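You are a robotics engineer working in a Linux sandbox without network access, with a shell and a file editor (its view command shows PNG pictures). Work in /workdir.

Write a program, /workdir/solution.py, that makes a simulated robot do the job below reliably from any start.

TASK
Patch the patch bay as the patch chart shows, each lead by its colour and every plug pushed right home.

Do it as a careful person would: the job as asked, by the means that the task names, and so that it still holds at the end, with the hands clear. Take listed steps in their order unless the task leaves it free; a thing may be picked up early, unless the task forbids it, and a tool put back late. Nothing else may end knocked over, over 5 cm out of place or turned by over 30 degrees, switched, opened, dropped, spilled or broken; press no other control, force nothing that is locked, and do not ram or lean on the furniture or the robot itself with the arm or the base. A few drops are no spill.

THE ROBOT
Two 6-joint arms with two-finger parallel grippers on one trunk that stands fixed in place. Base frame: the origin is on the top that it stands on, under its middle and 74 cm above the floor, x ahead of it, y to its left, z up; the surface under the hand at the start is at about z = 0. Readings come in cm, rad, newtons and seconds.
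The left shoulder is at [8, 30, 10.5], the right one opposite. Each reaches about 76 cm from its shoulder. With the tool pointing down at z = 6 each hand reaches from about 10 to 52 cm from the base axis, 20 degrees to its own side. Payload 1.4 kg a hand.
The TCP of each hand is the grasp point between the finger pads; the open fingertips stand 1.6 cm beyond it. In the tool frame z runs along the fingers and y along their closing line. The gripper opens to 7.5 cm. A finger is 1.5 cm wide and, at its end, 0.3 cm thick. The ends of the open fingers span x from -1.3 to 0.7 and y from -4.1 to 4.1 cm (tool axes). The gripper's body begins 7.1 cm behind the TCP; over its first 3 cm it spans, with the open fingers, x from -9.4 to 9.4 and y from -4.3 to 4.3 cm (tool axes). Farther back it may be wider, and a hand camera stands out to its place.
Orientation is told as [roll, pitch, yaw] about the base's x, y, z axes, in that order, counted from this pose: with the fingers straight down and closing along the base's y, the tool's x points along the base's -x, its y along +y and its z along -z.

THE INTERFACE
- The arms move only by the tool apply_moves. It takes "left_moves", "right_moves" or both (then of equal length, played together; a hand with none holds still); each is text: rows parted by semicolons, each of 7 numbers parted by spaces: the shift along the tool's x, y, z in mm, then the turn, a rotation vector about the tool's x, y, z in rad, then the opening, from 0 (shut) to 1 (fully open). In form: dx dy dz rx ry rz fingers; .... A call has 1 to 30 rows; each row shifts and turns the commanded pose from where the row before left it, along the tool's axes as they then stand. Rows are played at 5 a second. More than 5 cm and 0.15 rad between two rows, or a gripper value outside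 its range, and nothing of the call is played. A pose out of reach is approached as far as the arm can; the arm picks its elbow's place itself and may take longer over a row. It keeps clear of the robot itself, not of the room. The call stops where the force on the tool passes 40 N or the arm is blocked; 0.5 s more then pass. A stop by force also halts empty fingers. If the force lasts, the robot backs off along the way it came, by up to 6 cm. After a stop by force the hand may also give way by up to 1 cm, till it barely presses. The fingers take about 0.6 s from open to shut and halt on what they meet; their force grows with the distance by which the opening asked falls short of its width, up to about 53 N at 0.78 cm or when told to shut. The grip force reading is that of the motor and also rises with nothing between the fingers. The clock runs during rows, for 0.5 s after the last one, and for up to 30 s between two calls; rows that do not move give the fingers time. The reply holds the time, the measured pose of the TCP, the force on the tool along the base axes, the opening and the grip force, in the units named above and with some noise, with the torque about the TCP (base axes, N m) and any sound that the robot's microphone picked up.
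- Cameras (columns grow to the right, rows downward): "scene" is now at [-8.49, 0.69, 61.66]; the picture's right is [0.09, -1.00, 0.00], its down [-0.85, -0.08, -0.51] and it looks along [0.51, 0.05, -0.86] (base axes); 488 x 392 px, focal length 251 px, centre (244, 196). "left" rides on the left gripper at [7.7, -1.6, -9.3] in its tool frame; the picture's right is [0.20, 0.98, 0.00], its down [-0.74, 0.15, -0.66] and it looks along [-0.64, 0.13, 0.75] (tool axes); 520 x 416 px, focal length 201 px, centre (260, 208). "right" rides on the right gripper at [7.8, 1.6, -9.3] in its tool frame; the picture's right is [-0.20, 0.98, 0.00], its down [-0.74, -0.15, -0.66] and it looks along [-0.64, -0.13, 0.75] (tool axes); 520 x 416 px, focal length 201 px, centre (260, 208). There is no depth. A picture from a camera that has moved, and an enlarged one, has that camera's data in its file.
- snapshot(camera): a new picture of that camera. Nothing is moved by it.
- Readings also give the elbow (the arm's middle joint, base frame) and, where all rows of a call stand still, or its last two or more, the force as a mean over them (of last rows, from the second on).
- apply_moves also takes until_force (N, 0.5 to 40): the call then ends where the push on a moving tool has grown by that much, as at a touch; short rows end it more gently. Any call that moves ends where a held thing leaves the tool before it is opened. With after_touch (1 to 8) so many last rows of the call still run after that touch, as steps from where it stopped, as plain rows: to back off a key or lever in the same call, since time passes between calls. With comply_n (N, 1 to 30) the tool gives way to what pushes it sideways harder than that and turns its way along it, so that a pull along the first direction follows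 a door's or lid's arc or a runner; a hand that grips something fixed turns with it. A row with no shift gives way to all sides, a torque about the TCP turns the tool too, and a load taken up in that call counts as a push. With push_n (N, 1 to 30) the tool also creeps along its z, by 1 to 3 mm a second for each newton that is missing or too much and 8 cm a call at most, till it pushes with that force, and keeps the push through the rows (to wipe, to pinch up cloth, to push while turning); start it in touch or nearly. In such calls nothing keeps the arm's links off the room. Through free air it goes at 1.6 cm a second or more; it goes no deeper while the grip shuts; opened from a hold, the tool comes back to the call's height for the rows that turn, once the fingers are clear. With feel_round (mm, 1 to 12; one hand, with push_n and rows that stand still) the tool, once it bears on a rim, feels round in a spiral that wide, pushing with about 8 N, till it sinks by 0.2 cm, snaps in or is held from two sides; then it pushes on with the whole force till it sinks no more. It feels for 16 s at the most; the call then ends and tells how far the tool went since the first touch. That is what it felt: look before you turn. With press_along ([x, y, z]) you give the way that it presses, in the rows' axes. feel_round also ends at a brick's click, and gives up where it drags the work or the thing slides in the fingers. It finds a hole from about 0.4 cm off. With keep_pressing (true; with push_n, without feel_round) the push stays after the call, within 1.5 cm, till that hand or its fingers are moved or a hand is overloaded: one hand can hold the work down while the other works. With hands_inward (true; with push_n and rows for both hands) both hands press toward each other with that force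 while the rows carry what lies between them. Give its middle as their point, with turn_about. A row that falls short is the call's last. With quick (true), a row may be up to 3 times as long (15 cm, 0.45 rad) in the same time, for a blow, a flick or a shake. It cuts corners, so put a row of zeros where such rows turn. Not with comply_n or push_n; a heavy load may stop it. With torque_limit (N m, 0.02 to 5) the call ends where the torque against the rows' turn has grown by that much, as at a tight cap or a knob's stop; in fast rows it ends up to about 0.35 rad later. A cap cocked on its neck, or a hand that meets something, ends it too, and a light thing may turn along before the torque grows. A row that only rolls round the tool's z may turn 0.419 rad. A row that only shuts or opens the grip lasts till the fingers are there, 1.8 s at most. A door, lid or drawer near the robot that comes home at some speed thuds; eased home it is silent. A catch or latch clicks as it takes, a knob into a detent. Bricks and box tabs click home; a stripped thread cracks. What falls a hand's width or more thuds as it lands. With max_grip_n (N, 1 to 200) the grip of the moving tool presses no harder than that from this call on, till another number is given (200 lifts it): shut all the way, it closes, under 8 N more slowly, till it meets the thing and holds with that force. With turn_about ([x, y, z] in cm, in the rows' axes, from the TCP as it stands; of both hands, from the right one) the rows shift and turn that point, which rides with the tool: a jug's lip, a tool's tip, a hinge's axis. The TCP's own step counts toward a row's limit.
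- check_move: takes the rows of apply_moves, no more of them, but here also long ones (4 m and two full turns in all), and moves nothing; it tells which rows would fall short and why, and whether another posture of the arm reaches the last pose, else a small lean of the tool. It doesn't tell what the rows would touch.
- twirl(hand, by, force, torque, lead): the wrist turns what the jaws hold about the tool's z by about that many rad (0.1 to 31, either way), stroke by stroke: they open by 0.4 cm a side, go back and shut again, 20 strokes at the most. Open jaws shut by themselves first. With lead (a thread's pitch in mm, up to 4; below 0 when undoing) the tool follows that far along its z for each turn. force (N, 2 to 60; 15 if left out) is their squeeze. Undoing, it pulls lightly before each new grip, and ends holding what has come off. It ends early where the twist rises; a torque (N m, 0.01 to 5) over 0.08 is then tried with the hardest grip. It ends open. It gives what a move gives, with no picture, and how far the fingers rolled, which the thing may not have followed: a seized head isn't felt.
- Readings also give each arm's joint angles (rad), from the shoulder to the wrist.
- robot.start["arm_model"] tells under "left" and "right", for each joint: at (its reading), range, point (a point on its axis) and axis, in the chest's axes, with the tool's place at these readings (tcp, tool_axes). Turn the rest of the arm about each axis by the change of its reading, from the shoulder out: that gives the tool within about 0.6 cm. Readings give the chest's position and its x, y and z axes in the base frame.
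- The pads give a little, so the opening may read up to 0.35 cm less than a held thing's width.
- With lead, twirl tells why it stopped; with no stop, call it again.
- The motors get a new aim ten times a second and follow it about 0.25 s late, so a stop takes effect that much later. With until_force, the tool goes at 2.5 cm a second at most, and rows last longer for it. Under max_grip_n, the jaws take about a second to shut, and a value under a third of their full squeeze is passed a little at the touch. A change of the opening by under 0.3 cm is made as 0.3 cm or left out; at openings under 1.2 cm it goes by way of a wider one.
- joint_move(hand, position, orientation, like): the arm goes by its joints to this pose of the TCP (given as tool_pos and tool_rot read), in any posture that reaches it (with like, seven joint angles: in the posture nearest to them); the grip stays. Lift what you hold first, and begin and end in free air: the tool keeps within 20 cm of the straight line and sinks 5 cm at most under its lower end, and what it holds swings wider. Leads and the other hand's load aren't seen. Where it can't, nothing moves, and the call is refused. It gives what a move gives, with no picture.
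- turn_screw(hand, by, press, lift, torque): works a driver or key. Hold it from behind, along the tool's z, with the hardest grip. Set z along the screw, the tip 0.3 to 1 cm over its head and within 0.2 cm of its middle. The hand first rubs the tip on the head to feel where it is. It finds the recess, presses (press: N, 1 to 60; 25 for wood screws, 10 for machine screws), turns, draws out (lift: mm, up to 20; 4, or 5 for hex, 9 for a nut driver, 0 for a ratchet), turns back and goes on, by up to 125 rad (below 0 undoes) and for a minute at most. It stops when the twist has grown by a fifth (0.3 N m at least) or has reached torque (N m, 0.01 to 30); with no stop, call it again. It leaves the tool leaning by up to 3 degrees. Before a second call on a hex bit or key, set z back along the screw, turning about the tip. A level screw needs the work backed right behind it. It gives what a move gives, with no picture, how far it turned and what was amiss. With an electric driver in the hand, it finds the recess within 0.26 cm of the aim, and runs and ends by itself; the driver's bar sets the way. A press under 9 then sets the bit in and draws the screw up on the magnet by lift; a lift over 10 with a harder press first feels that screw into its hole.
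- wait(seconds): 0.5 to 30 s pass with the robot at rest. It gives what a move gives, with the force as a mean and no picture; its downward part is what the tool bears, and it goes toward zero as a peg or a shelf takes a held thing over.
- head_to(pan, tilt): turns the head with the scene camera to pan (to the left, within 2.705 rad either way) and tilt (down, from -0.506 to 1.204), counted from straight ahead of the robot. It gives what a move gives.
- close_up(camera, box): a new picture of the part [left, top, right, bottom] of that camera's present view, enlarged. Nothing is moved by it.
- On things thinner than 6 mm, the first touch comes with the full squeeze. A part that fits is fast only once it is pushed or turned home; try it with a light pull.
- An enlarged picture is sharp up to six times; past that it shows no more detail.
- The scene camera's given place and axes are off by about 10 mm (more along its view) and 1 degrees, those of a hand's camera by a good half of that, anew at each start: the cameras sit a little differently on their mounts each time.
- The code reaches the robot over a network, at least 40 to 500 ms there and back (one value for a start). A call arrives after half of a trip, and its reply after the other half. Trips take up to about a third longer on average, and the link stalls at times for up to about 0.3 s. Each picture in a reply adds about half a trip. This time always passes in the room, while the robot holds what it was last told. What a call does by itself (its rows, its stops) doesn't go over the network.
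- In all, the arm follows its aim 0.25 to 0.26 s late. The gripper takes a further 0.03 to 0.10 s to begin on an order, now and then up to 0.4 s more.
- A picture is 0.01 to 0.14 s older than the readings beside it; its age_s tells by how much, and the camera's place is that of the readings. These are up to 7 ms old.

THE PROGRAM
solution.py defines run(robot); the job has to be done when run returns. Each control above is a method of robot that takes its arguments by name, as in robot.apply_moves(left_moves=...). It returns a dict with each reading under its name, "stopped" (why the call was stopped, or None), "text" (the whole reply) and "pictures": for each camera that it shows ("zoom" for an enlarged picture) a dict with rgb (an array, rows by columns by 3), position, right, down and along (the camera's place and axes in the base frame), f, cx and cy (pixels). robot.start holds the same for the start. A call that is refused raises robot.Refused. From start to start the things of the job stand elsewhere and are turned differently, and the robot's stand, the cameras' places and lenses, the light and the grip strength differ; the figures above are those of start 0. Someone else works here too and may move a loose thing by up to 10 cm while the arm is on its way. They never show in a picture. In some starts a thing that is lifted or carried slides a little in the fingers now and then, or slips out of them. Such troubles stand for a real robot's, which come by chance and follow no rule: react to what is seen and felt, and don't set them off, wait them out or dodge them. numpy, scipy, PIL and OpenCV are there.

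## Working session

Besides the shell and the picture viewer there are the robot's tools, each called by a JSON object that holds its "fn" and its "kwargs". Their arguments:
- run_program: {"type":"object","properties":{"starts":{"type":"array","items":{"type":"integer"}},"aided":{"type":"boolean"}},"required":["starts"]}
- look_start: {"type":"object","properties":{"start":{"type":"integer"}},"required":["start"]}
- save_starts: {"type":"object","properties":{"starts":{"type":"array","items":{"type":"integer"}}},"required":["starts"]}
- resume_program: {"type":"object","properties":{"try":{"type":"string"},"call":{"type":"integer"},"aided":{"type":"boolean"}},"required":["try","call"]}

Start 0 reads:
clock: 0.0
left_tool_pos: [39.72, 29.52, 11.34]
left_tool_rot: [-0.009, 0.016, 0.005]
left_force: [0.5, -0.1, -0.1]
left_torque: [-0.02, 0.04, -0.02]
left_finger_gap: 7.5
left_grip_force: 0.0
left_joint angles: [0.009, 0.443, 0.0, 1.332, 1.384, 1.562, 0.012]
left_elbow: [19.3, 29.9, 34.41]
right_tool_pos: [39.59, -29.51, 12.06]
right_tool_rot: [0.007, 0.035, 0.0]
right_force: [0.6, -0.1, -0.3]
right_torque: [0.01, -0.01, -0.05]
right_finger_gap: 7.5
right_grip_force: 0.0
right_joint angles: [0.009, 0.457, 0.0, 1.286, 1.433, 1.564, 0.009]
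right_elbow: [19.72, -29.89, 34.19]
chest position: [0.0, -0.0, 10.49]
chest axes: [[1.0, 0.0, 0.0], [0.0, 1.0, 0.0], [0.0, 0.0, 1.0]]
head pan, tilt: [0.091, 1.031]
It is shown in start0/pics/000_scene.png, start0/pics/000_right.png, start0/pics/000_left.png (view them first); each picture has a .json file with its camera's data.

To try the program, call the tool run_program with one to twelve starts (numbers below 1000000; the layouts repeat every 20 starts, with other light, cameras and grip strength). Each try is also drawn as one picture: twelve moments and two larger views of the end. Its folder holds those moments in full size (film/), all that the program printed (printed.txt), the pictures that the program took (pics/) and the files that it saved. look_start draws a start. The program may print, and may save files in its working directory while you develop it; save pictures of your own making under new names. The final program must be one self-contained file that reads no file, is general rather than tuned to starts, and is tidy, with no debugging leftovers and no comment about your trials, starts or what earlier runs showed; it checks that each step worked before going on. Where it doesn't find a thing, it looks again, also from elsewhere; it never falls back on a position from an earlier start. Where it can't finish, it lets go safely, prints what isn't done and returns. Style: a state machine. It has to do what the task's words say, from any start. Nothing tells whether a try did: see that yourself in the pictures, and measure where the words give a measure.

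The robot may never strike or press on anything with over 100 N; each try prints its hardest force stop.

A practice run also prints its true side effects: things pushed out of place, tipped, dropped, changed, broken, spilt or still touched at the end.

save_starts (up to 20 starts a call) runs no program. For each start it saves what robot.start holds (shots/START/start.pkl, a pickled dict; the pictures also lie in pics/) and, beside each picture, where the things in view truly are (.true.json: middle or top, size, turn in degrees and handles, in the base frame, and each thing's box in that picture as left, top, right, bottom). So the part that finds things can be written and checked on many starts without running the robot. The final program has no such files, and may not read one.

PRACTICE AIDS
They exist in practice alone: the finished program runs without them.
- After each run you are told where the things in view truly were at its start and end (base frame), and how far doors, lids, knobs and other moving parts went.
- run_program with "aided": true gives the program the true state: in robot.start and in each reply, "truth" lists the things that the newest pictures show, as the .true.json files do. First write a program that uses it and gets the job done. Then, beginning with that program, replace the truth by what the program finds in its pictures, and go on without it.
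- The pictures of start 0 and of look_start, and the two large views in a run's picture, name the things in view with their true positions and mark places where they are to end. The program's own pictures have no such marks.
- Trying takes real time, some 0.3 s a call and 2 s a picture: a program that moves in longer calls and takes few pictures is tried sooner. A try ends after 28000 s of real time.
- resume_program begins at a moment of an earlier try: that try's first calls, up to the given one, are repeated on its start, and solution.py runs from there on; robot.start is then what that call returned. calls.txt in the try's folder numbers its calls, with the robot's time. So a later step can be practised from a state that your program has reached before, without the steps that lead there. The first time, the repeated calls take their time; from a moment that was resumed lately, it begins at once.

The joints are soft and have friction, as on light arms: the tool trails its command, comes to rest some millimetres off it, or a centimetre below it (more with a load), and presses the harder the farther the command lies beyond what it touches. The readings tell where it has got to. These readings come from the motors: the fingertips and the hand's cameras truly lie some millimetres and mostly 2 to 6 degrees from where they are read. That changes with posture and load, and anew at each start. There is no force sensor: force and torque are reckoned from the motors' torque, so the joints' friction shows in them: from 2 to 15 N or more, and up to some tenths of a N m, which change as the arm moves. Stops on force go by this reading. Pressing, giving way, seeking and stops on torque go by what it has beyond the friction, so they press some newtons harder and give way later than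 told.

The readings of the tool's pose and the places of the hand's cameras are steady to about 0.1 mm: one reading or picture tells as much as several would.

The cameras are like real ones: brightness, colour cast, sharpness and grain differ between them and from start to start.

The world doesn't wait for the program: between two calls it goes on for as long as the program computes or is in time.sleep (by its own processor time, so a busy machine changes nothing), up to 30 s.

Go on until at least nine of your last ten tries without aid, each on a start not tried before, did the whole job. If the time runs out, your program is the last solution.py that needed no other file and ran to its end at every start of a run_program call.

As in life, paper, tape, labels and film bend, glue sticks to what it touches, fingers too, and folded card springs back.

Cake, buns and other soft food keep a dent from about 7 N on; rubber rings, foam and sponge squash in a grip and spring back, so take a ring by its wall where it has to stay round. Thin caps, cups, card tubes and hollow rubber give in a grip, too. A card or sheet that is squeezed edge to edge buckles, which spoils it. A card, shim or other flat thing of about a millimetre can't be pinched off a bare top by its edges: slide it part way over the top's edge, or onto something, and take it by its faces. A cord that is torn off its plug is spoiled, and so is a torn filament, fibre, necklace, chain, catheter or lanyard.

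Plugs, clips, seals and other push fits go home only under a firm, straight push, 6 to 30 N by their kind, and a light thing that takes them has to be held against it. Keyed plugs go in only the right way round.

```bash
cd /workdir; ls -laR . | head -50; for f in start0/pics/*.json; do echo $f; cat $f; echo; done; nproc; free -g; python3 -c "import sys, numpy, scipy, cv2, PIL; print(sys.version, numpy.__version__, scipy.__version__, cv2.__version__, PIL.__version__)"
```

```text
.:
total 16
drwxr-xr-x  4 agent agent 4096 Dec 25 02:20 .
drwxr-xr-x 22 root  root  4096 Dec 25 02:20 ..
drwxr-xr-x  2 agent agent 4096 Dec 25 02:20 pics
drwxr-xr-x  3 agent agent 4096 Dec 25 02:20 start0

./pics:
total 8
drwxr-xr-x 2 agent agent 4096 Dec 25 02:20 .
drwxr-xr-x 4 agent agent 4096 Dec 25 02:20 ..

./start0:
total 12
drwxr-xr-x 3 agent agent 4096 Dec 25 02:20 .
drwxr-xr-x 4 agent agent 4096 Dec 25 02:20 ..
drwxr-xr-x 2 agent agent 4096 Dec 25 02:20 pics

./start0/pics:
total 900
drwxr-xr-x 2 agent agent   4096 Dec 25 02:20 .
drwxr-xr-x 3 agent agent   4096 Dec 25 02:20 ..
-rw-r--r-- 1 agent agent    196 Jan  1  1970 000_left.json
-rw-r--r-- 1 agent agent 317069 Jan  1  1970 000_left.png
-rw-r--r-- 1 agent agent    197 Jan  1  1970 000_right.json
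-rw-r--r-- 1 agent agent 246158 Jan  1  1970 000_right.png
-rw-r--r-- 1 agent agent    193 Jan  1  1970 000_scene.json
-rw-r--r-- 1 agent agent 328208 Jan  1  1970 000_scene.png
start0/pics/000_left.json
{"position": [32.13, 27.88, 20.86], "right": [-0.2068, 0.9784, -0.0045], "down": [0.7477, 0.1611, 0.6442], "along": [0.6311, 0.1298, -0.7648], "f": 201.4, "cx": 260.0, "cy": 208.0, "age_s": 0.049}
start0/pics/000_right.json
{"position": [32.04, -27.94, 21.59], "right": [0.2036, 0.9791, 0.0006], "down": [0.7602, -0.1584, 0.6301], "along": [0.6171, -0.1279, -0.7765], "f": 201.4, "cx": 260.0, "cy": 208.0, "age_s": 0.045}
start0/pics/000_scene.json
{"position": [-8.49, 0.69, 61.66], "right": [0.0903, -0.9959, 0.0], "down": [-0.8547, -0.0775, -0.5134], "along": [0.5113, 0.0464, -0.8582], "f": 250.9, "cx": 244.0, "cy": 196.0, "age_s": 0.03}
2
               total        used        free      shared  buff/cache   available
Mem:               3           0           3           0           0           3
Swap:              0           0           0
3.13.15 (main, Aug  5 2026, 12:25:43) [GCC 15.3.0] 2.3.5 1.16.1 4.12.0 12.3.0
```

View /workdir/start0/pics/000_scene.png

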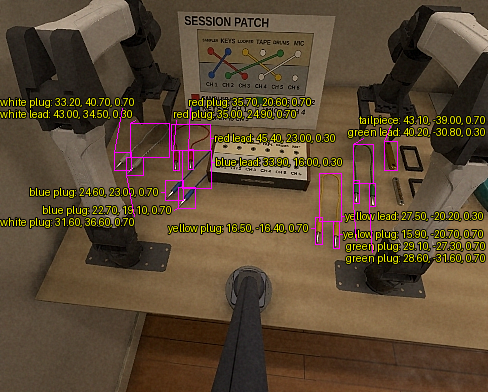

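View /workdir/start0/pics/000_left.png

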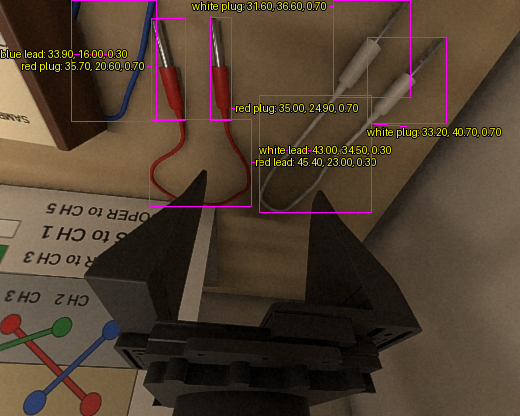

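View /workdir/start0/pics/000_right.png

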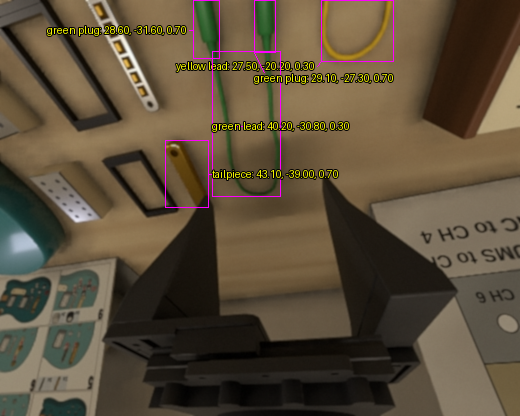

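{"fn": "save_starts", "kwargs": {"starts": [0,1,2,3,4,5,6,7,8,9,10,11,12,13,14,15,16,17,18,19]}}

```text
shots/0: start.pkl, pics/000_scene.true.json, pics/000_right.true.json, pics/000_left.true.json
shots/1: start.pkl, pics/000_scene.true.json, pics/000_right.true.json, pics/000_left.true.json
shots/2: start.pkl, pics/000_scene.true.json, pics/000_right.true.json, pics/000_left.true.json
shots/3: start.pkl, pics/000_scene.true.json, pics/000_right.true.json, pics/000_left.true.json
shots/4: start.pkl, pics/000_scene.true.json, pics/000_right.true.json, pics/000_left.true.json
shots/5: start.pkl, pics/000_scene.true.json, pics/000_right.true.json, pics/000_left.true.json
shots/6: start.pkl, pics/000_scene.true.json, pics/000_right.true.json, pics/000_left.true.json
shots/7: start.pkl, pics/000_scene.true.json, pics/000_right.true.json, pics/000_left.true.json
shots/8: start.pkl, pics/000_scene.true.json, pics/000_right.true.json, pics/000_left.true.json
shots/9: start.pkl, pics/000_scene.true.json, pics/000_right.true.json, pics/000_left.true.json
shots/10: start.pkl, pics/000_scene.true.json, pics/000_right.true.json, pics/000_left.true.json
shots/11: start.pkl, pics/000_scene.true.json, pics/000_right.true.json, pics/000_left.true.json
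shots/12: start.pkl, pics/000_scene.true.json, pics/000_right.true.json, pics/000_left.true.json
shots/13: start.pkl, pics/000_scene.true.json, pics/000_right.true.json, pics/000_left.true.json
shots/14: start.pkl, pics/000_scene.true.json, pics/000_right.true.json, pics/000_left.true.json
shots/15: start.pkl, pics/000_scene.true.json, pics/000_right.true.json, pics/000_left.true.json
shots/16: start.pkl, pics/000_scene.true.json, pics/000_right.true.json, pics/000_left.true.json
shots/17: start.pkl, pics/000_scene.true.json, pics/000_right.true.json, pics/000_left.true.json
shots/18: start.pkl, pics/000_scene.true.json, pics/000_right.true.json, pics/000_left.true.json
shots/19: start.pkl, pics/000_scene.true.json, pics/000_right.true.json, pics/000_left.true.json
```

{"fn": "look_start", "kwargs": {"start": 1}}

```text
clock: 0.0
left_tool_pos: [39.66, 29.5, 11.22]
left_tool_rot: [-0.011, 0.016, 0.002]
left_force: [-0.3, 0.0, -0.6]
left_torque: [-0.05, 0.01, -0.01]
left_finger_gap: 7.5
left_grip_force: 0.1
left_joint angles: [0.009, 0.44, 0.0, 1.34, 1.377, 1.56, 0.01]
left_elbow: [19.23, 29.9, 34.43]
right_tool_pos: [39.69, -29.51, 11.9]
right_tool_rot: [0.009, 0.035, 0.004]
right_force: [0.1, 0.9, -0.2]
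right_torque: [0.04, -0.06, 0.05]
right_finger_gap: 7.5
right_grip_force: 0.1
right_joint angles: [0.009, 0.461, 0.0, 1.286, 1.428, 1.562, 0.005]
right_elbow: [19.71, -29.91, 34.1]
chest position: [-0.01, 0.01, 10.5]
chest axes: [[1.0, 0.0, 0.0], [0.0, 1.0, 0.0], [0.0, 0.0, 1.0]]
head pan, tilt: [0.005, 0.888]
pictures: runs/002_start1/pics/000_scene.png, runs/002_start1/pics/000_right.png, runs/002_start1/pics/000_left.png
```

```bash
cd /workdir; ls -R shots/0 runs; cat shots/0/pics/000_scene.true.json; echo; python3 -c "
import pickle
d=pickle.load(open('shots/0/start.pkl','rb'))
for k,v in d.items():
    if k=='pictures':
        for c,p in v.items(): print(c,{a:(b if a!='rgb' else b.shape) for a,b in p.items()})
    else: print(k,repr(v))
"
```

```text
runs:
002_start1

runs/002_start1:
pics

runs/002_start1/pics:
000_left.json
000_left.png
000_right.json
000_right.png
000_scene.json
000_scene.png

shots/0:
pics
start.pkl

shots/0/pics:
000_left.json
000_left.png
000_left.true.json
000_right.json
000_right.png
000_right.true.json
000_scene.json
000_scene.png
000_scene.true.json
{"time_s": 0.0, "things": [{"name": "red lead", "centre": [45.4, 23.0, 0.3], "corners": [[39.1, 21.2, 0.7], [47.5, 17.0, 0.2], [49.9, 25.1, 0.2], [44.4, 28.5, 0.2]], "top_z": 0.7, "box": [171, 124, 210, 150]}, {"name": "red plug", "centre": [35.0, 24.9, 0.7], "size": [1.4, 1.4, 7.2], "yaw": -80.0, "tilt": 90, "foot_top_z": [0.0, 1.4], "box": [173, 150, 179, 170]}, {"name": "red plug", "centre": [35.7, 20.6, 0.7], "size": [1.4, 1.4, 7.2], "yaw": -80.0, "tilt": 90, "foot_top_z": [0.0, 1.4], "box": [188, 149, 193, 169]}, {"name": "blue lead", "centre": [33.9, 16.0, 0.3], "corners": [[25.7, 17.6, 0.7], [38.7, 11.6, 0.2], [40.5, 14.4, 0.2], [27.6, 21.5, 0.7]], "top_z": 0.7, "box": [182, 150, 211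, 188]}, {"name": "blue plug", "centre": [24.6, 23.0, 0.7], "size": [1.4, 1.4, 7.2], "yaw": -116.0, "tilt": 90, "foot_top_z": [0.0, 1.4], "box": [165, 180, 183, 200]}, {"name": "blue plug", "centre": [22.7, 19.1, 0.7], "size": [1.4, 1.4, 7.2], "yaw": -116.0, "tilt": 90, "foot_top_z": [0.0, 1.4], "box": [178, 187, 195, 208]}, {"name": "yellow lead", "centre": [27.5, -20.2, 0.3], "corners": [[19.3, -21.2, 0.7], [33.9, -22.6, 0.2], [34.1, -19.1, 0.2], [19.9, -16.9, 0.7]], "top_z": 0.7, "box": [319, 173, 341, 221]}, {"name": "yellow plug", "centre": [16.5, -16.4, 0.7], "size": [1.4, 1.4, 7.2], "yaw": -98.0, "tilt": 90, "foot_top_z": [0.0, 1.4], "box": [315, 217, 322, 244]}, {"name": "yellow plug", "centre": [15.9, -20.7, 0.7], "size": [1.4, 1.4, 7.2], "yaw": -98.0, "tilt": 90, "foot_top_z": [0.0, 1.4], "box": [333, 221, 339, 248]}, {"name": "green lead", "centre": [40.2, -30.8, 0.3], "corners": [[32.0, -32.0, 0.7], [46.1, -33.2, 0.2], [46.6, -29.7, 0.2], [32.5, -27.7, 0.7]], "top_z": 0.7, "box": [353, 144, 373, 183]}, {"name": "green plug", "centre": [29.1, -27.3, 0.7], "size": [1.4, 1.4, 7.2], "yaw": -97.0, "tilt": 90, "foot_top_z": [0.0, 1.4], "box": [353, 180, 359, 203]}, {"name": "green plug", "centre": [28.6, -31.6, 0.7], "size": [1.4, 1.4, 7.2], "yaw": -97.0, "tilt": 90, "foot_top_z": [0.0, 1.4], "box": [369, 183, 375, 206]}, {"name": "white lead", "centre": [43.0, 34.5, 0.3], "corners": [[34.8, 35.4, 0.7], [48.1, 30.7, 0.2], [49.4, 34.0, 0.2], [36.3, 39.5, 0.7]], "top_z": 0.7, "box": [130, 123, 169, 157]}, {"name": "white plug", "centre": [33.2, 40.7, 0.7], "size": [1.4, 1.4, 7.2], "yaw": -111.0, "tilt": 90, "foot_top_z": [0.0, 1.4], "box": [114, 152, 131, 170]}, {"name": "white plug", "centre": [31.6, 36.6, 0.7], "size": [1.4, 1.4, 7.2], "yaw": -111.0, "tilt": 90, "foot_top_z":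 [0.0, 1.4], "box": [126, 157, 143, 175]}, {"name": "tailpiece", "centre": [43.1, -39.0, 0.7], "size": [1.8, 10.2, 1.3], "yaw": -90.0, "tilt": 0, "foot_top_z": [0.0, 1.3], "box": [384, 141, 397, 170]}]}
stopped None
text 'clock: 0.0\nleft_tool_pos: [39.72, 29.52, 11.34]\nleft_tool_rot: [-0.009, 0.016, 0.005]\nleft_force: [0.5, -0.1, -0.1]\nleft_torque: [-0.02, 0.04, -0.02]\nleft_finger_gap: 7.5\nleft_grip_force: 0.0\nleft_joint angles: [0.009, 0.443, 0.0, 1.332, 1.384, 1.562, 0.012]\nleft_elbow: [19.3, 29.9, 34.41]\nright_tool_pos: [39.59, -29.51, 12.06]\nright_tool_rot: [0.007, 0.035, 0.0]\nright_force: [0.6, -0.1, -0.3]\nright_torque: [0.01, -0.01, -0.05]\nright_finger_gap: 7.5\nright_grip_force: 0.0\nright_joint angles: [0.009, 0.457, 0.0, 1.286, 1.433, 1.564, 0.009]\nright_elbow: [19.72, -29.89, 34.19]\nchest position: [0.0, -0.0, 10.49]\nchest axes: [[1.0, 0.0, 0.0], [0.0, 1.0, 0.0], [0.0, 0.0, 1.0]]\nhead pan, tilt: [0.091, 1.031]'
clock 0.0
left_tool_pos [39.72, 29.52, 11.34]
left_tool_rot [-0.009, 0.016, 0.005]
left_force [0.5, -0.1, -0.1]
left_torque [-0.02, 0.04, -0.02]
left_finger_gap 7.5
left_grip_force 0.0
left_joint angles [0.009, 0.443, 0.0, 1.332, 1.384, 1.562, 0.012]
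left_elbow [19.3, 29.9, 34.41]
right_tool_pos [39.59, -29.51, 12.06]
right_tool_rot [0.007, 0.035, 0.0]
right_force [0.6, -0.1, -0.3]
right_torque [0.01, -0.01, -0.05]
right_finger_gap 7.5
right_grip_force 0.0
right_joint angles [0.009, 0.457, 0.0, 1.286, 1.433, 1.564, 0.009]
right_elbow [19.72, -29.89, 34.19]
chest position [0.0, -0.0, 10.49]
chest axes [[1.0, 0.0, 0.0], [0.0, 1.0, 0.0], [0.0, 0.0, 1.0]]
head pan, tilt [0.091, 1.031]
scene {'position': array([-8.49,  0.69, 61.66]), 'right': array([ 0.0903, -0.9959,  0.    ]), 'down': array([-0.8547, -0.0775, -0.5134]), 'along': array([ 0.5113,  0.0464, -0.8582]), 'f': 250.9, 'cx': 244.0, 'cy': 196.0, 'age_s': 0.03, 'rgb': (392, 488, 3)}
right {'position': array([ 32.04, -27.94,  21.59]), 'right': array([2.036e-01, 9.791e-01, 6.000e-04]), 'down': array([ 0.7602, -0.1584,  0.6301]), 'along': array([ 0.6171, -0.1279, -0.7765]), 'f': 201.4, 'cx': 260.0, 'cy': 208.0, 'age_s': 0.045, 'rgb': (416, 520, 3)}
left {'position': array([32.13, 27.88, 20.86]), 'right': array([-0.2068,  0.9784, -0.0045]), 'down': array([0.7477, 0.1611, 0.6442]), 'along': array([ 0.6311,  0.1298, -0.7648]), 'f': 201.4, 'cx': 260.0, 'cy': 208.0, 'age_s': 0.049, 'rgb': (416, 520, 3)}
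arm_model {'left': {'at': [0.0082, 0.44262, 0.0, 1.33186, 1.38352, 1.56277, 0.01292], 'range': [[-2.58309, 3.01942], [-1.53589, 2.05949], [0.0, 0.0], [0.03491, 3.05433], [-1.53589, 1.53589], [0.03491, 3.10669], [-2.05949, 2.05949]], 'point': [[6.0, 30.0, -4.09], [8.0, 29.98, 0.0], [8.0, 29.98, 0.0], [19.31, 29.89, 23.86], [44.51, 29.68, 24.78], [48.34, 29.65, 17.32], [44.33, 29.66, 13.85]], 'axis': [[0.0, 0.0, -1.0], [0.0082, 1.0, 0.0], [0.0, 0.0, 0.0], [0.0082, 1.0, 0.0], [0.0082, 1.0, 0.0], [0.9998, -0.0082, -0.0164], [0.0165, 0.0079, 0.9998]], 'slides': [False, False, False, False, False, False, False], 'tcp': [39.72, 29.53, 0.83], 'tool_axes': [[-0.9999, -0.0047, 0.0165], [-0.0048, 1.0, -0.0079], [-0.0165, -0.0079, -0.9998]]}, 'right': {'at': [0.00908, 0.4571, 0.0, 1.28578, 1.43361, 1.56312, 0.00908], 'range': [[-2.58309, 3.01942], [-1.53589, 2.05949], [0.0, 0.0], [0.03491, 3.05433], [-1.53589, 1.53589], [0.03491, 3.10669], [-2.05949, 2.05949]], 'point': [[6.0, -30.0, -4.09], [8.0, -29.98, 0.0], [8.0, -29.98, 0.0], [19.65, -29.87, 23.69], [44.82, -29.64, 25.41], [48.51, -29.61, 17.88], [44.44, -29.62, 14.49]], 'axis': [[0.0, 0.0, 1.0], [-0.0091, 1.0, 0.0], [0.0, 0.0, 0.0], [-0.0091, 1.0, 0.0], [-0.0091, 1.0, 0.0], [-0.9994, -0.0091, 0.0348], [-0.0349, 0.0073, -0.9994]], 'slides': [False, False, False, False, False, False, False], 'tcp': [39.58, -29.53, 1.55], 'tool_axes': [[-0.9994, -0.0001, 0.0349], [0.0001, 1.0, 0.0073], [-0.0349, 0.0073, -0.9994]]}}
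```

View /workdir/runs/002_start1/pics/000_scene.png

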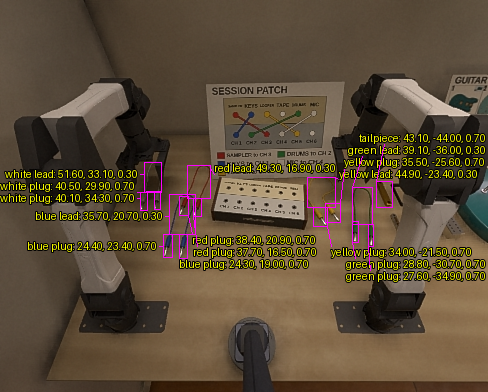

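```bash
cd /workdir; mkdir -p v; cat > mont.py <<'E'
import pickle, numpy as np, cv2
ims=[]
for s in range(20):
    d=pickle.load(open(f'shots/{s}/start.pkl','rb'))
    im=d['pictures']['scene']['rgb'][:,:,::-1].copy()
    cv2.putText(im,str(s),(5,20),0,0.7,(0,255,255),2)
    ims.append(im)
for k in range(2):
    pass
rows=[np.hstack(ims[i:i+4]) for i in range(0,20,4)]
cv2.imwrite('v/m0.png',np.vstack(rows[:3])); cv2.imwrite('v/m1.png',np.vstack(rows[3:]))
E
python3 mont.py; python3 -c "
import json
for s in range(20):
    t=json.load(open(f'shots/{s}/pics/000_scene.true.json'))['things']
    print(s,'; '.join(f\"{x['name']} {x['centre'][:2]} {x.get('yaw','')}\" for x in t if 'lead' not in x['name']))
"
```

```text
0 red plug [35.0, 24.9] -80.0; red plug [35.7, 20.6] -80.0; blue plug [24.6, 23.0] -116.0; blue plug [22.7, 19.1] -116.0; yellow plug [16.5, -16.4] -98.0; yellow plug [15.9, -20.7] -98.0; green plug [29.1, -27.3] -97.0; green plug [28.6, -31.6] -97.0; white plug [33.2, 40.7] -111.0; white plug [31.6, 36.6] -111.0; tailpiece [43.1, -39.0] -90.0
1 red plug [38.4, 20.9] -99.0; red plug [37.7, 16.5] -99.0; blue plug [24.4, 23.4] -92.0; blue plug [24.3, 19.0] -92.0; yellow plug [34.0, -21.5] -69.0; yellow plug [35.5, -25.6] -69.0; green plug [28.8, -30.7] -106.0; green plug [27.6, -34.9] -106.0; white plug [40.1, 34.3] -85.0; white plug [40.5, 29.9] -85.0; tailpiece [43.1, -44.0] -90.0
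2 red plug [29.6, 21.9] -117.0; red plug [27.6, 18.0] -117.0; blue plug [42.4, 34.5] -86.0; blue plug [42.6, 30.1] -86.0; yellow plug [16.6, -5.3] -84.0; yellow plug [17.0, -9.7] -84.0; green plug [42.0, -25.6] -105.0; green plug [40.8, -29.8] -105.0; white plug [43.2, 43.6] -99.0; white plug [42.5, 39.2] -99.0; tailpiece [43.1, -39.0] -90.0
3 red plug [21.3, 13.4] -118.0; red plug [19.3, 9.6] -118.0; blue plug [39.8, 34.8] -106.0; blue plug [38.6, 30.6] -106.0; yellow plug [18.1, -12.6] -65.0; yellow plug [20.0, -16.6] -65.0; green plug [25.3, -27.7] -104.0; green plug [24.2, -31.9] -104.0; white plug [25.3, 30.8] -122.0; white plug [23.0, 27.1] -122.0; tailpiece [43.1, -39.0] -90.0
4 red plug [42.3, 20.6] -103.0; red plug [40.5, 14.9] -93.0; blue plug [20.9, 17.7] -83.0; blue plug [21.2, 14.8] -86.0; yellow plug [17.0, -21.9] -62.0; yellow plug [19.1, -25.8] -62.0; green plug [23.4, -33.6] -96.0; white plug [23.7, 29.3] -115.0; white plug [21.8, 25.4] -114.0; tailpiece [43.1, -44.0] -90.0; guitar bridge [30.5, -44.0] -90.0
5 red plug [17.9, 17.3] -104.0; red plug [16.9, 12.9] -105.0; blue plug [33.4, 27.0] -115.0; blue plug [31.5, 23.0] -115.0; yellow plug [13.2, -19.9] -73.0; yellow plug [14.5, -24.1] -73.0; green plug [16.2, -31.9] -83.0; white plug [24.4, 34.5] -113.0; white plug [22.7, 30.4] -113.0; tailpiece [38.1, -44.0] -90.0; guitar bridge [25.5, -44.0] -90.0
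6 red plug [28.3, 33.1] -94.0; red plug [27.7, 28.8] -92.0; blue plug [30.5, 41.9] -111.0; blue plug [29.1, 37.7] -110.0; yellow plug [20.5, -8.4] -71.0; yellow plug [21.9, -12.5] -71.0; green plug [28.5, -19.7] -110.0; green plug [27.0, -23.8] -110.0; white plug [22.7, 50.2] -106.0; tailpiece [38.1, -29.0] -90.0; pickup ring [37.7, -35.3] -90.0
7 red plug [18.7, 15.2] -97.0; red plug [18.1, 10.8] -97.0; blue plug [23.8, 33.1] -95.0; blue plug [23.3, 28.7] -96.0; yellow plug [22.6, -7.5] -110.0; yellow plug [21.1, -11.6] -110.0; green plug [39.0, -25.4] -80.0; green plug [39.8, -29.7] -80.0; tailpiece [43.1, -39.0] -90.0; guitar bridge [30.5, -39.0] -90.0; pickup ring [42.7, -45.3] -90.0
8 red plug [39.2, 26.7] -83.0; red plug [39.7, 22.4] -83.0; blue plug [22.6, 30.2] -92.0; blue plug [22.4, 25.8] -92.0; yellow plug [41.9, -17.2] 48.0; yellow plug [39.7, -22.4] 86.0; green plug [33.4, -31.0] -88.0; green plug [33.8, -35.4] -88.0; white plug [20.6, 37.1] -97.0; tailpiece [43.1, -39.0] -90.0; guitar bridge [30.5, -39.0] -90.0
9 red plug [23.6, 29.3] -96.0; red plug [23.1, 24.9] -96.0; blue plug [34.7, 38.1] -107.0; blue plug [33.4, 33.9] -107.0; yellow plug [22.3, -11.2] -96.0; yellow plug [21.9, -15.6] -96.0; green plug [35.7, -21.2] -68.0; green plug [37.3, -25.3] -68.0; white plug [28.8, 48.9] -91.0; white plug [28.7, 44.5] -91.0; tailpiece [43.1, -34.0] -90.0
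10 red plug [38.9, 23.5] -72.0; red plug [40.2, 19.3] -72.0; blue plug [25.8, 32.8] -100.0; blue plug [25.0, 28.5] -100.0; yellow plug [39.5, -17.6] -89.0; yellow plug [39.6, -22.0] -89.0; green plug [21.0, -19.5] -107.0; green plug [19.7, -23.7] -107.0; tailpiece [43.1, -39.0] -90.0; guitar bridge [30.5, -39.0] -90.0; pickup ring [42.7, -45.3] -90.0
11 red plug [37.2, 24.0] -94.0; red plug [36.9, 19.6] -94.0; blue plug [38.9, 33.1] -92.0; blue plug [38.8, 28.7] -92.0; yellow plug [33.9, -18.4] -90.0; yellow plug [33.9, -22.8] -90.0; green plug [38.5, -28.3] -122.0; green plug [36.2, -32.0] -122.0; white plug [16.4, 30.1] -98.0; white plug [15.8, 25.7] -98.0; tailpiece [43.1, -39.0] -90.0
12 red plug [32.8, 25.1] -93.0; red plug [32.6, 20.7] -93.0; blue plug [16.6, 29.8] -53.0; blue plug [19.4, 26.3] -55.0; yellow plug [32.6, -17.2] -70.0; yellow plug [34.1, -21.3] -70.0; green plug [20.6, -23.1] -94.0; green plug [20.3, -27.5] -94.0; tailpiece [43.1, -39.0] -90.0; guitar bridge [30.5, -39.0] -90.0; pickup ring [42.7, -45.3] -90.0
13 red plug [43.6, 23.0] -117.0; red plug [41.6, 19.1] -117.0; blue plug [22.2, 30.2] -87.0; blue plug [22.4, 25.8] -87.0; yellow plug [34.9, -17.9] -125.0; yellow plug [32.4, -21.5] -125.0; green plug [21.0, -25.6] -127.0; green plug [18.3, -29.1] -127.0; white plug [22.9, 36.7] -94.0; tailpiece [43.1, -39.0] -90.0; guitar bridge [30.5, -39.0] -90.0
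14 red plug [29.4, 23.8] -73.0; red plug [30.7, 19.6] -73.0; blue plug [17.3, 27.2] -75.0; blue plug [18.4, 22.9] -75.0; yellow plug [32.6, -18.6] -101.0; yellow plug [31.8, -22.9] -100.0; green plug [20.8, -28.8] -74.0; green plug [22.0, -33.1] -74.0; white plug [25.3, 43.3] -100.0; white plug [24.6, 38.9] -100.0; tailpiece [43.1, -39.0] -90.0
15 red plug [26.8, 16.9] -63.0; red plug [28.8, 13.0] -63.0; blue plug [40.7, 30.0] -109.0; blue plug [38.9, 25.7] -108.0; yellow plug [37.7, -22.8] -74.0; yellow plug [38.9, -27.0] -74.0; green plug [22.9, -26.7] -54.0; green plug [25.5, -30.3] -54.0; white plug [21.8, 30.3] -76.0; white plug [22.5, 25.9] -76.0; tailpiece [43.1, -44.0] -90.0
16 red plug [41.6, 19.8] -115.0; red plug [39.8, 15.8] -115.0; blue plug [28.5, 23.6] -100.0; blue plug [27.8, 19.2] -100.0; yellow plug [39.5, -24.7] -91.0; yellow plug [39.4, -29.1] -91.0; green plug [26.0, -27.9] -67.0; green plug [27.8, -32.0] -67.0; white plug [17.3, 35.1] -102.0; white plug [16.4, 30.9] -102.0; tailpiece [43.1, -44.0] -90.0
17 red plug [32.2, 25.4] -94.0; red plug [31.9, 21.0] -94.0; blue plug [17.0, 29.9] -88.0; blue plug [17.2, 25.5] -88.0; yellow plug [41.7, -15.6] -102.0; yellow plug [40.8, -19.9] -102.0; green plug [40.7, -27.0] -89.0; green plug [40.8, -31.4] -89.0; tailpiece [43.1, -39.0] -90.0; guitar bridge [30.5, -39.0] -90.0; pickup ring [42.7, -45.3] -90.0
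18 red plug [39.3, 25.8] -91.0; red plug [39.3, 21.4] -91.0; blue plug [16.9, 20.6] -113.0; blue plug [15.2, 16.6] -113.0; yellow plug [36.1, -17.7] -120.0; yellow plug [34.0, -21.5] -120.0; green plug [24.9, -26.7] -72.0; green plug [26.2, -30.9] -72.0; white plug [17.6, 34.6] -79.0; tailpiece [43.1, -39.0] -90.0; guitar bridge [30.5, -39.0] -90.0
19 red plug [31.2, 21.8] -74.0; red plug [32.4, 17.5] -74.0; blue plug [32.3, 32.3] -84.0; blue plug [32.8, 28.0] -84.0; yellow plug [18.9, -9.9] -69.0; yellow plug [20.5, -14.0] -69.0; green plug [40.9, -25.9] -94.0; green plug [40.6, -30.3] -94.0; tailpiece [43.1, -39.0] -90.0; guitar bridge [30.5, -39.0] -90.0; pickup ring [42.7, -45.3] -90.0
```

View /workdir/v/m0.png

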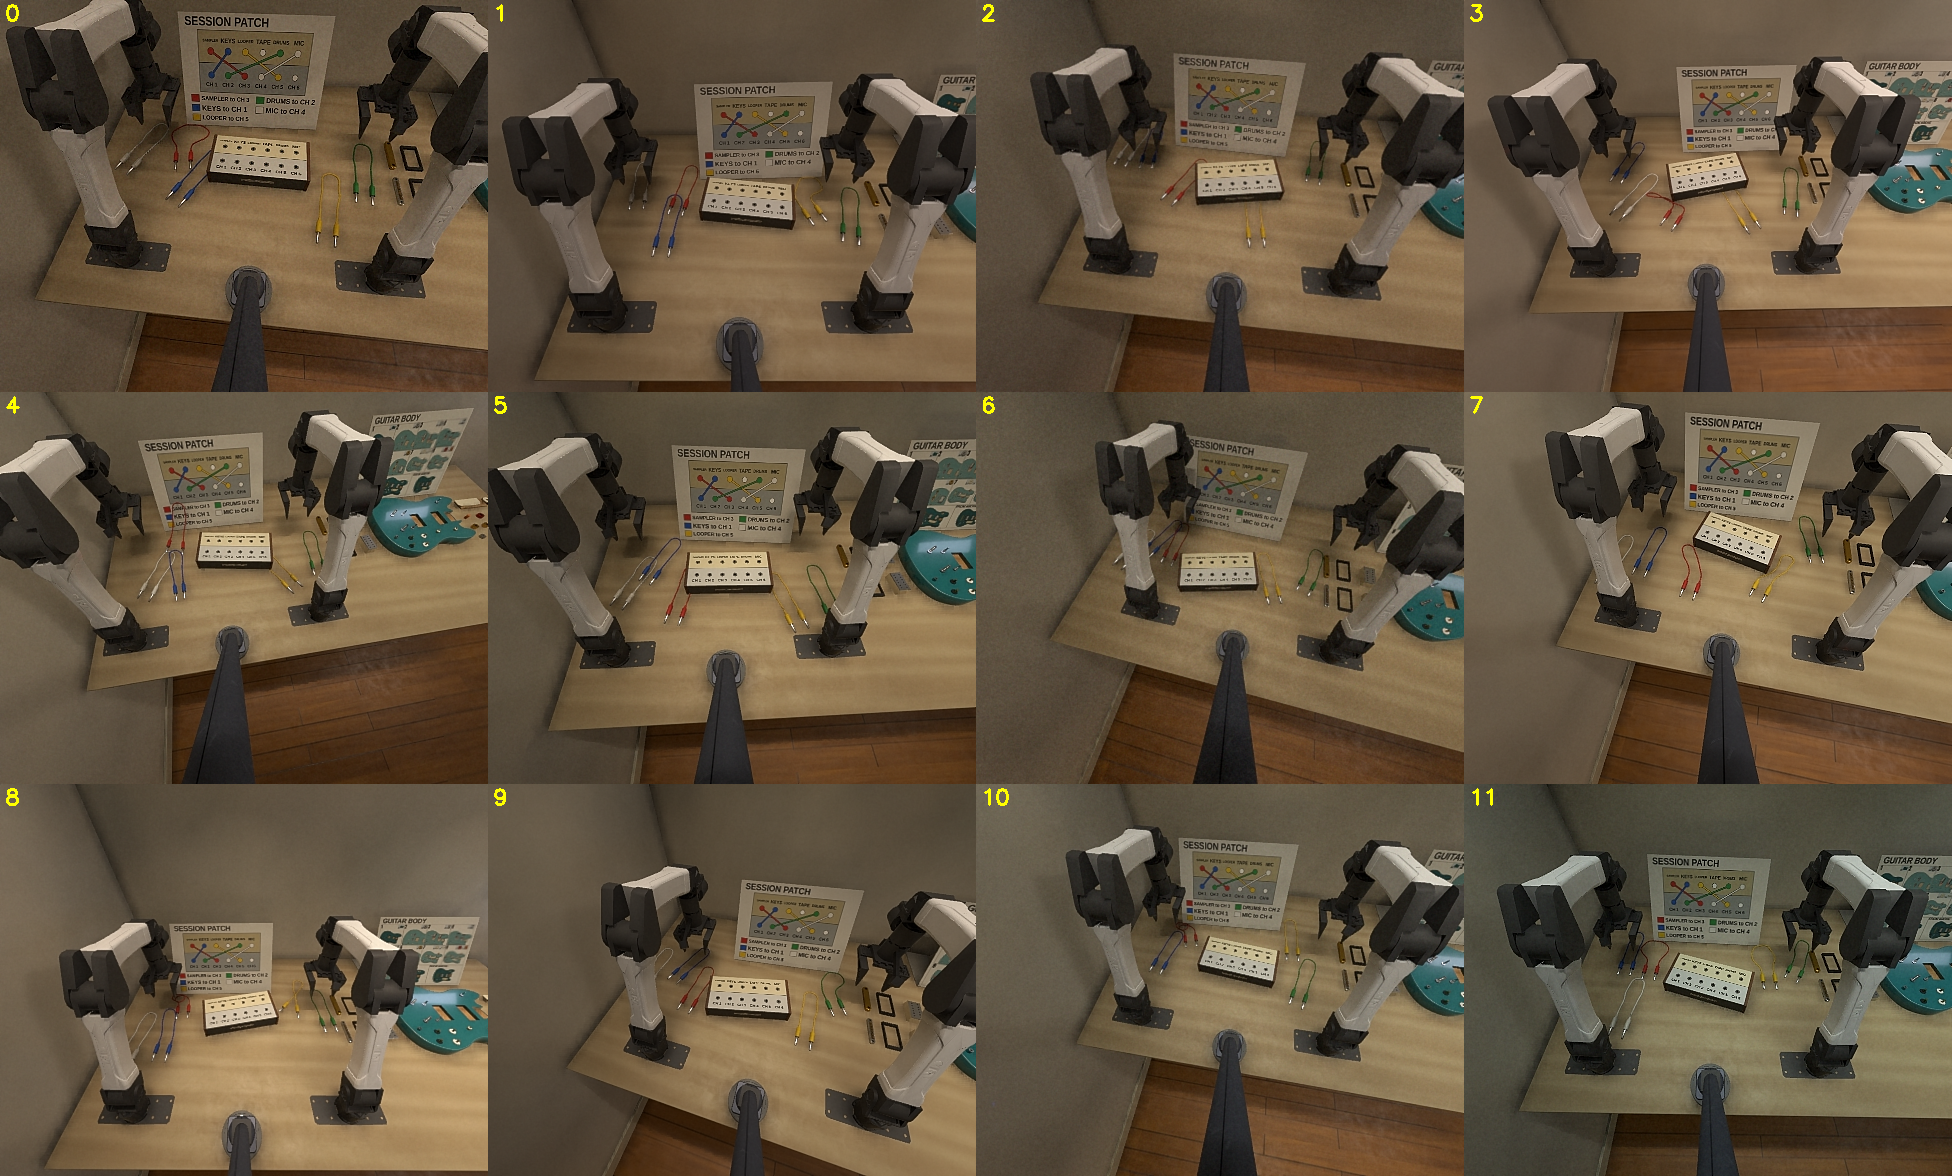

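View /workdir/v/m1.png

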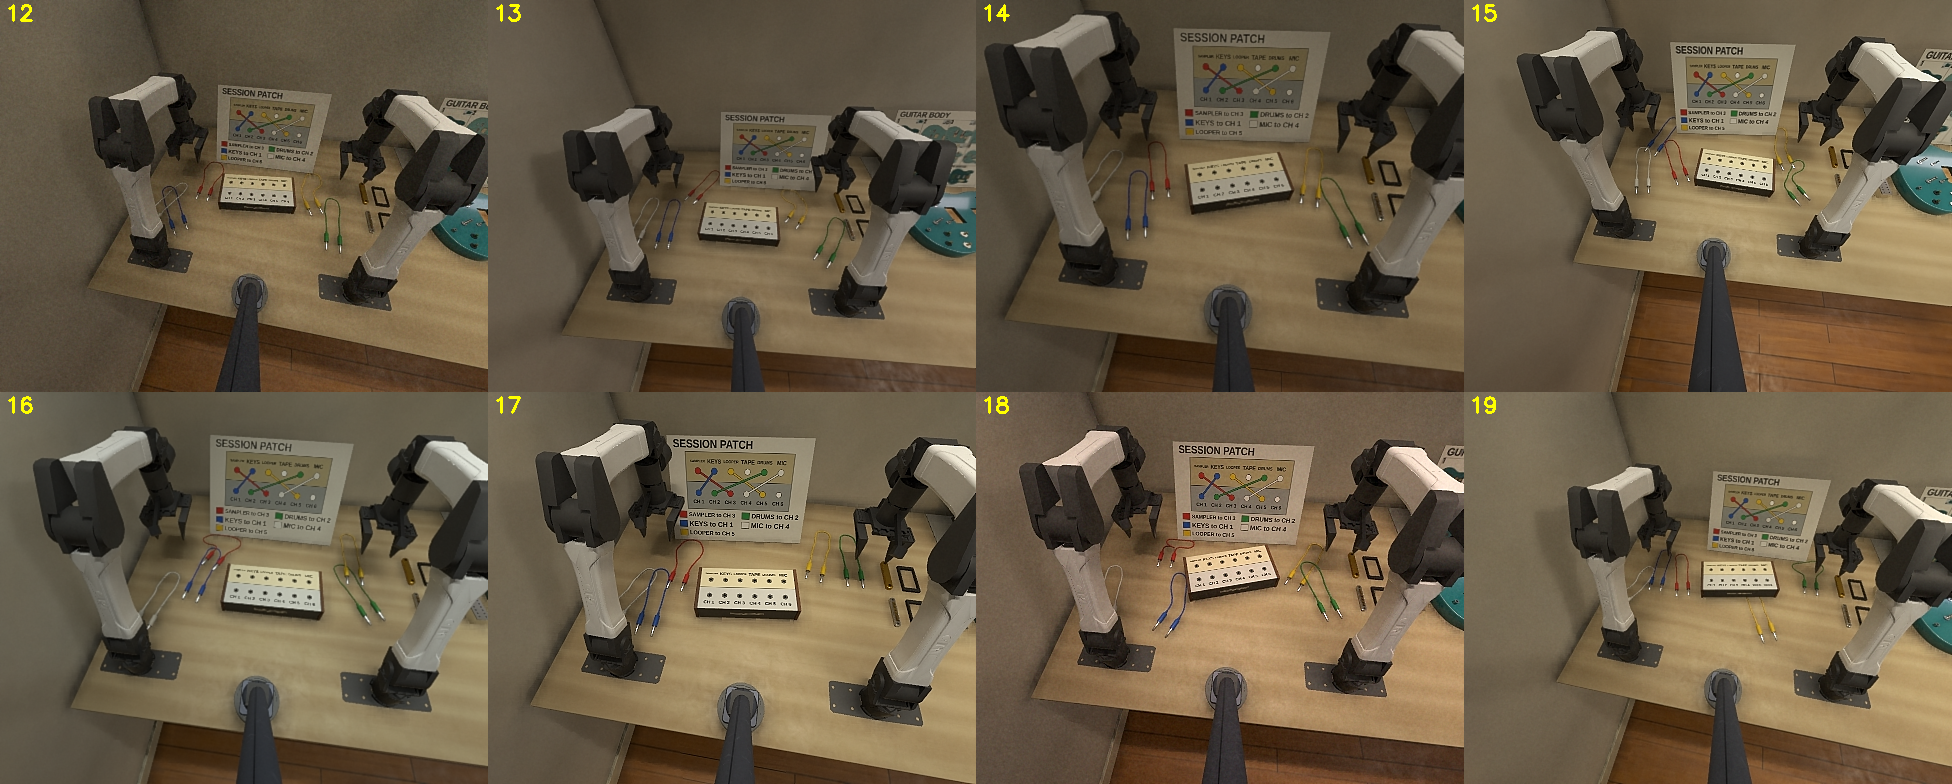

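```bash
cd /workdir; cat > solution.py <<'E'
import time, numpy as np
def run(robot):
    print([m for m in dir(robot) if not m.startswith('_')])
    t=time.time()
    r=robot.close_up(camera='scene',box=[195,115,325,210]); print(r['text'], {k:{a:(b if a!='rgb' else b.shape) for a,b in v.items()} for k,v in r['pictures'].items()}); print(r.get('truth'))
    r=robot.close_up(camera='scene',box=[170,5,345,135]); print(r['text'])
    r=robot.close_up(camera='left',box=[120,0,280,140]); print(r['text'])
    r=robot.close_up(camera='left',box=[150,140,380,330]); print(r['text'])
    r=robot.apply_moves(left_moves='0 0 -20 0 0 0 0;0 0 -20 0 0 0 0;0 0 0 0 0 0 0;0 0 0 0 0 0 0'); print(r['text'], list(r.keys()), list(r['pictures'].keys()))
    r=robot.snapshot(camera='left'); print(r['text'], list(r.keys()))
    r=robot.check_move(left_moves='0 -250 0 0 0 0 0;0 0 0 0 0.8 0 0'); print(r['text'], list(r.keys()))
    r=robot.apply_moves(left_moves=';'.join(['0 -50 0 0 0 0 0']*5)); print(r['text'], list(r.keys()), list(r['pictures'].keys()))
    r=robot.apply_moves(left_moves=';'.join(['30 0 0 0 0 0 0']*5)); print(r['text'], list(r.keys()), list(r['pictures'].keys()))
    r=robot.snapshot(camera='left'); print(r['text'], list(r.keys()))
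    r=robot.close_up(camera='scene',box=[150,50,325,210]); print(r['text'])
    r=robot.wait(seconds=0.5); print(r['text'])
    print(time.time()-t)
E
```

```text
(no output)
```

{"fn": "run_program", "kwargs": {"starts": [0], "aided": true}}

```text
start 0: the program ran to its end; ended at 6 s after 12 calls; force stops 0; side effects: none; picture: runs/003_start0/film.png
truly, at the start (base frame, cm): red lead middle [45.4, 23.0, 0.3]; red plug middle [35.0, 24.9, 0.7], turned -80.0 degrees; red plug middle [35.7, 20.6, 0.7], turned -80.0 degrees; blue lead middle [33.9, 16.0, 0.3]; blue plug middle [24.6, 23.0, 0.7], turned -116.0 degrees; blue plug middle [22.7, 19.1, 0.7], turned -116.0 degrees; yellow lead middle [27.5, -20.2, 0.3]; yellow plug middle [16.5, -16.4, 0.7], turned -98.0 degrees; yellow plug middle [15.9, -20.7, 0.7], turned -98.0 degrees; green lead middle [40.2, -30.8, 0.3]; green plug middle [29.1, -27.3, 0.7], turned -97.0 degrees; green plug middle [28.6, -31.6, 0.7], turned -97.0 degrees; white lead middle [43.0, 34.5, 0.3]; white plug middle [33.2, 40.7, 0.7], turned -111.0 degrees; white plug middle [31.6, 36.6, 0.7], turned -111.0 degrees; tailpiece middle [43.1, -39.0, 0.7], turned -90.0 degrees
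truly, at the end (base frame, cm): red lead middle [45.4, 23.0, 0.3]; red plug middle [35.0, 24.9, 0.7], turned -80.0 degrees; red plug middle [35.7, 20.6, 0.7], turned -80.0 degrees; blue lead middle [33.9, 16.0, 0.3]; blue plug middle [24.6, 23.0, 0.7], turned -116.0 degrees; blue plug middle [22.7, 19.1, 0.7], turned -116.0 degrees; yellow lead middle [27.5, -20.2, 0.3]; yellow plug middle [16.5, -16.4, 0.7], turned -98.0 degrees; yellow plug middle [15.9, -20.7, 0.7], turned -98.0 degrees; green lead middle [40.2, -30.8, 0.3]; green plug middle [29.1, -27.3, 0.7], turned -97.0 degrees; green plug middle [28.6, -31.6, 0.7], turned -97.0 degrees; white lead middle [43.0, 34.5, 0.3]; white plug middle [33.2, 40.7, 0.7], turned -111.0 degrees; white plug middle [31.6, 36.6, 0.7], turned -111.0 degrees; tailpiece middle [43.1, -39.0, 0.7], turned -90.0 degrees
t_finger_gap', 'left_grip_force', 'left_joint angles', 'left_elbow', 'left hand out of reach, approached as far as the arm can', 'right_tool_pos', 'right_tool_rot', 'right_force', 'right_torque', 'right_finger_gap', 'right_grip_force', 'right_joint angles', 'right_elbow', "left joints allow a turn about the tool's z of", 'chest position', 'chest axes', 'head pan, tilt', 'truth', 'pictures'] []
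clock: 4.8
left_tool_pos: [24.82, 22.35, 15.03]
left_tool_rot: [-0.014, 0.007, 0.002]
left_force: [4.3, 0.1, 2.9]
left_torque: [0.01, 0.05, -0.09]
left_finger_gap: 0.0
left_grip_force: 34.8
left_joint angles: [0.307, -0.099, 0.0, 1.82, 1.422, 1.555, 0.311]
left_elbow: [5.41, 30.2, 36.78]
right_tool_pos: [39.59, -29.48, 12.06]
right_tool_rot: [0.007, 0.035, 0.0]
right_force: [0.4, -0.6, 0.3]
right_torque: [0.0, -0.03, 0.03]
right_finger_gap: 7.5
right_grip_force: 0.0
right_joint angles: [0.01, 0.457, 0.0, 1.286, 1.433, 1.562, 0.009]
right_elbow: [19.69, -29.91, 34.19]
left joints allow a turn about the tool's z of: [2.618, -1.745]
chest position: [0.0, -0.0, 10.49]
chest axes: [[1.0, 0.0, 0.0], [0.0, 1.0, 0.0], [0.0, 0.0, 1.0]]
head pan, tilt: [0.091, 1.031] ['stopped', 'text', 'clock', 'left_tool_pos', 'left_tool_rot', 'left_force', 'left_torque', 'left_finger_gap', 'left_grip_force', 'left_joint angles', 'left_elbow', 'right_tool_pos', 'right_tool_rot', 'right_force', 'right_torque', 'right_finger_gap', 'right_grip_force', 'right_joint angles', 'right_elbow', "left joints allow a turn about the tool's z of", 'chest position', 'chest axes', 'head pan, tilt', 'truth', 'pictures'] []
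taken ['stopped', 'text', 'taken', 'truth', 'pictures']
2.45 times; it has an f, cx and cy of its own
clock: 6.3
left_tool_pos: [24.81, 22.35, 15.03]
left_tool_rot: [-0.014, 0.007, 0.002]
left_force: [4.0, -0.3, 3.0]
left_mean force: [3.07, 0.02, 2.48]
left_torque: [-0.03, 0.05, -0.01]
left_finger_gap: 0.0
left_grip_force: 34.5
left_joint angles: [0.307, -0.099, 0.0, 1.82, 1.424, 1.555, 0.309]
left_elbow: [5.41, 30.2, 36.78]
right_tool_pos: [39.59, -29.48, 12.06]
right_tool_rot: [0.007, 0.035, 0.0]
right_force: [-0.1, 0.7, -0.5]
right_mean force: [-0.01, 0.08, 0.09]
right_torque: [0.0, -0.03, -0.01]
right_finger_gap: 7.5
right_grip_force: 0.0
right_joint angles: [0.01, 0.457, 0.0, 1.286, 1.433, 1.562, 0.009]
right_elbow: [19.69, -29.91, 34.19]
chest position: [0.0, -0.0, 10.49]
chest axes: [[1.0, 0.0, 0.0], [0.0, 1.0, 0.0], [0.0, 0.0, 1.0]]
head pan, tilt: [0.091, 1.031]
8.305704116821289
```

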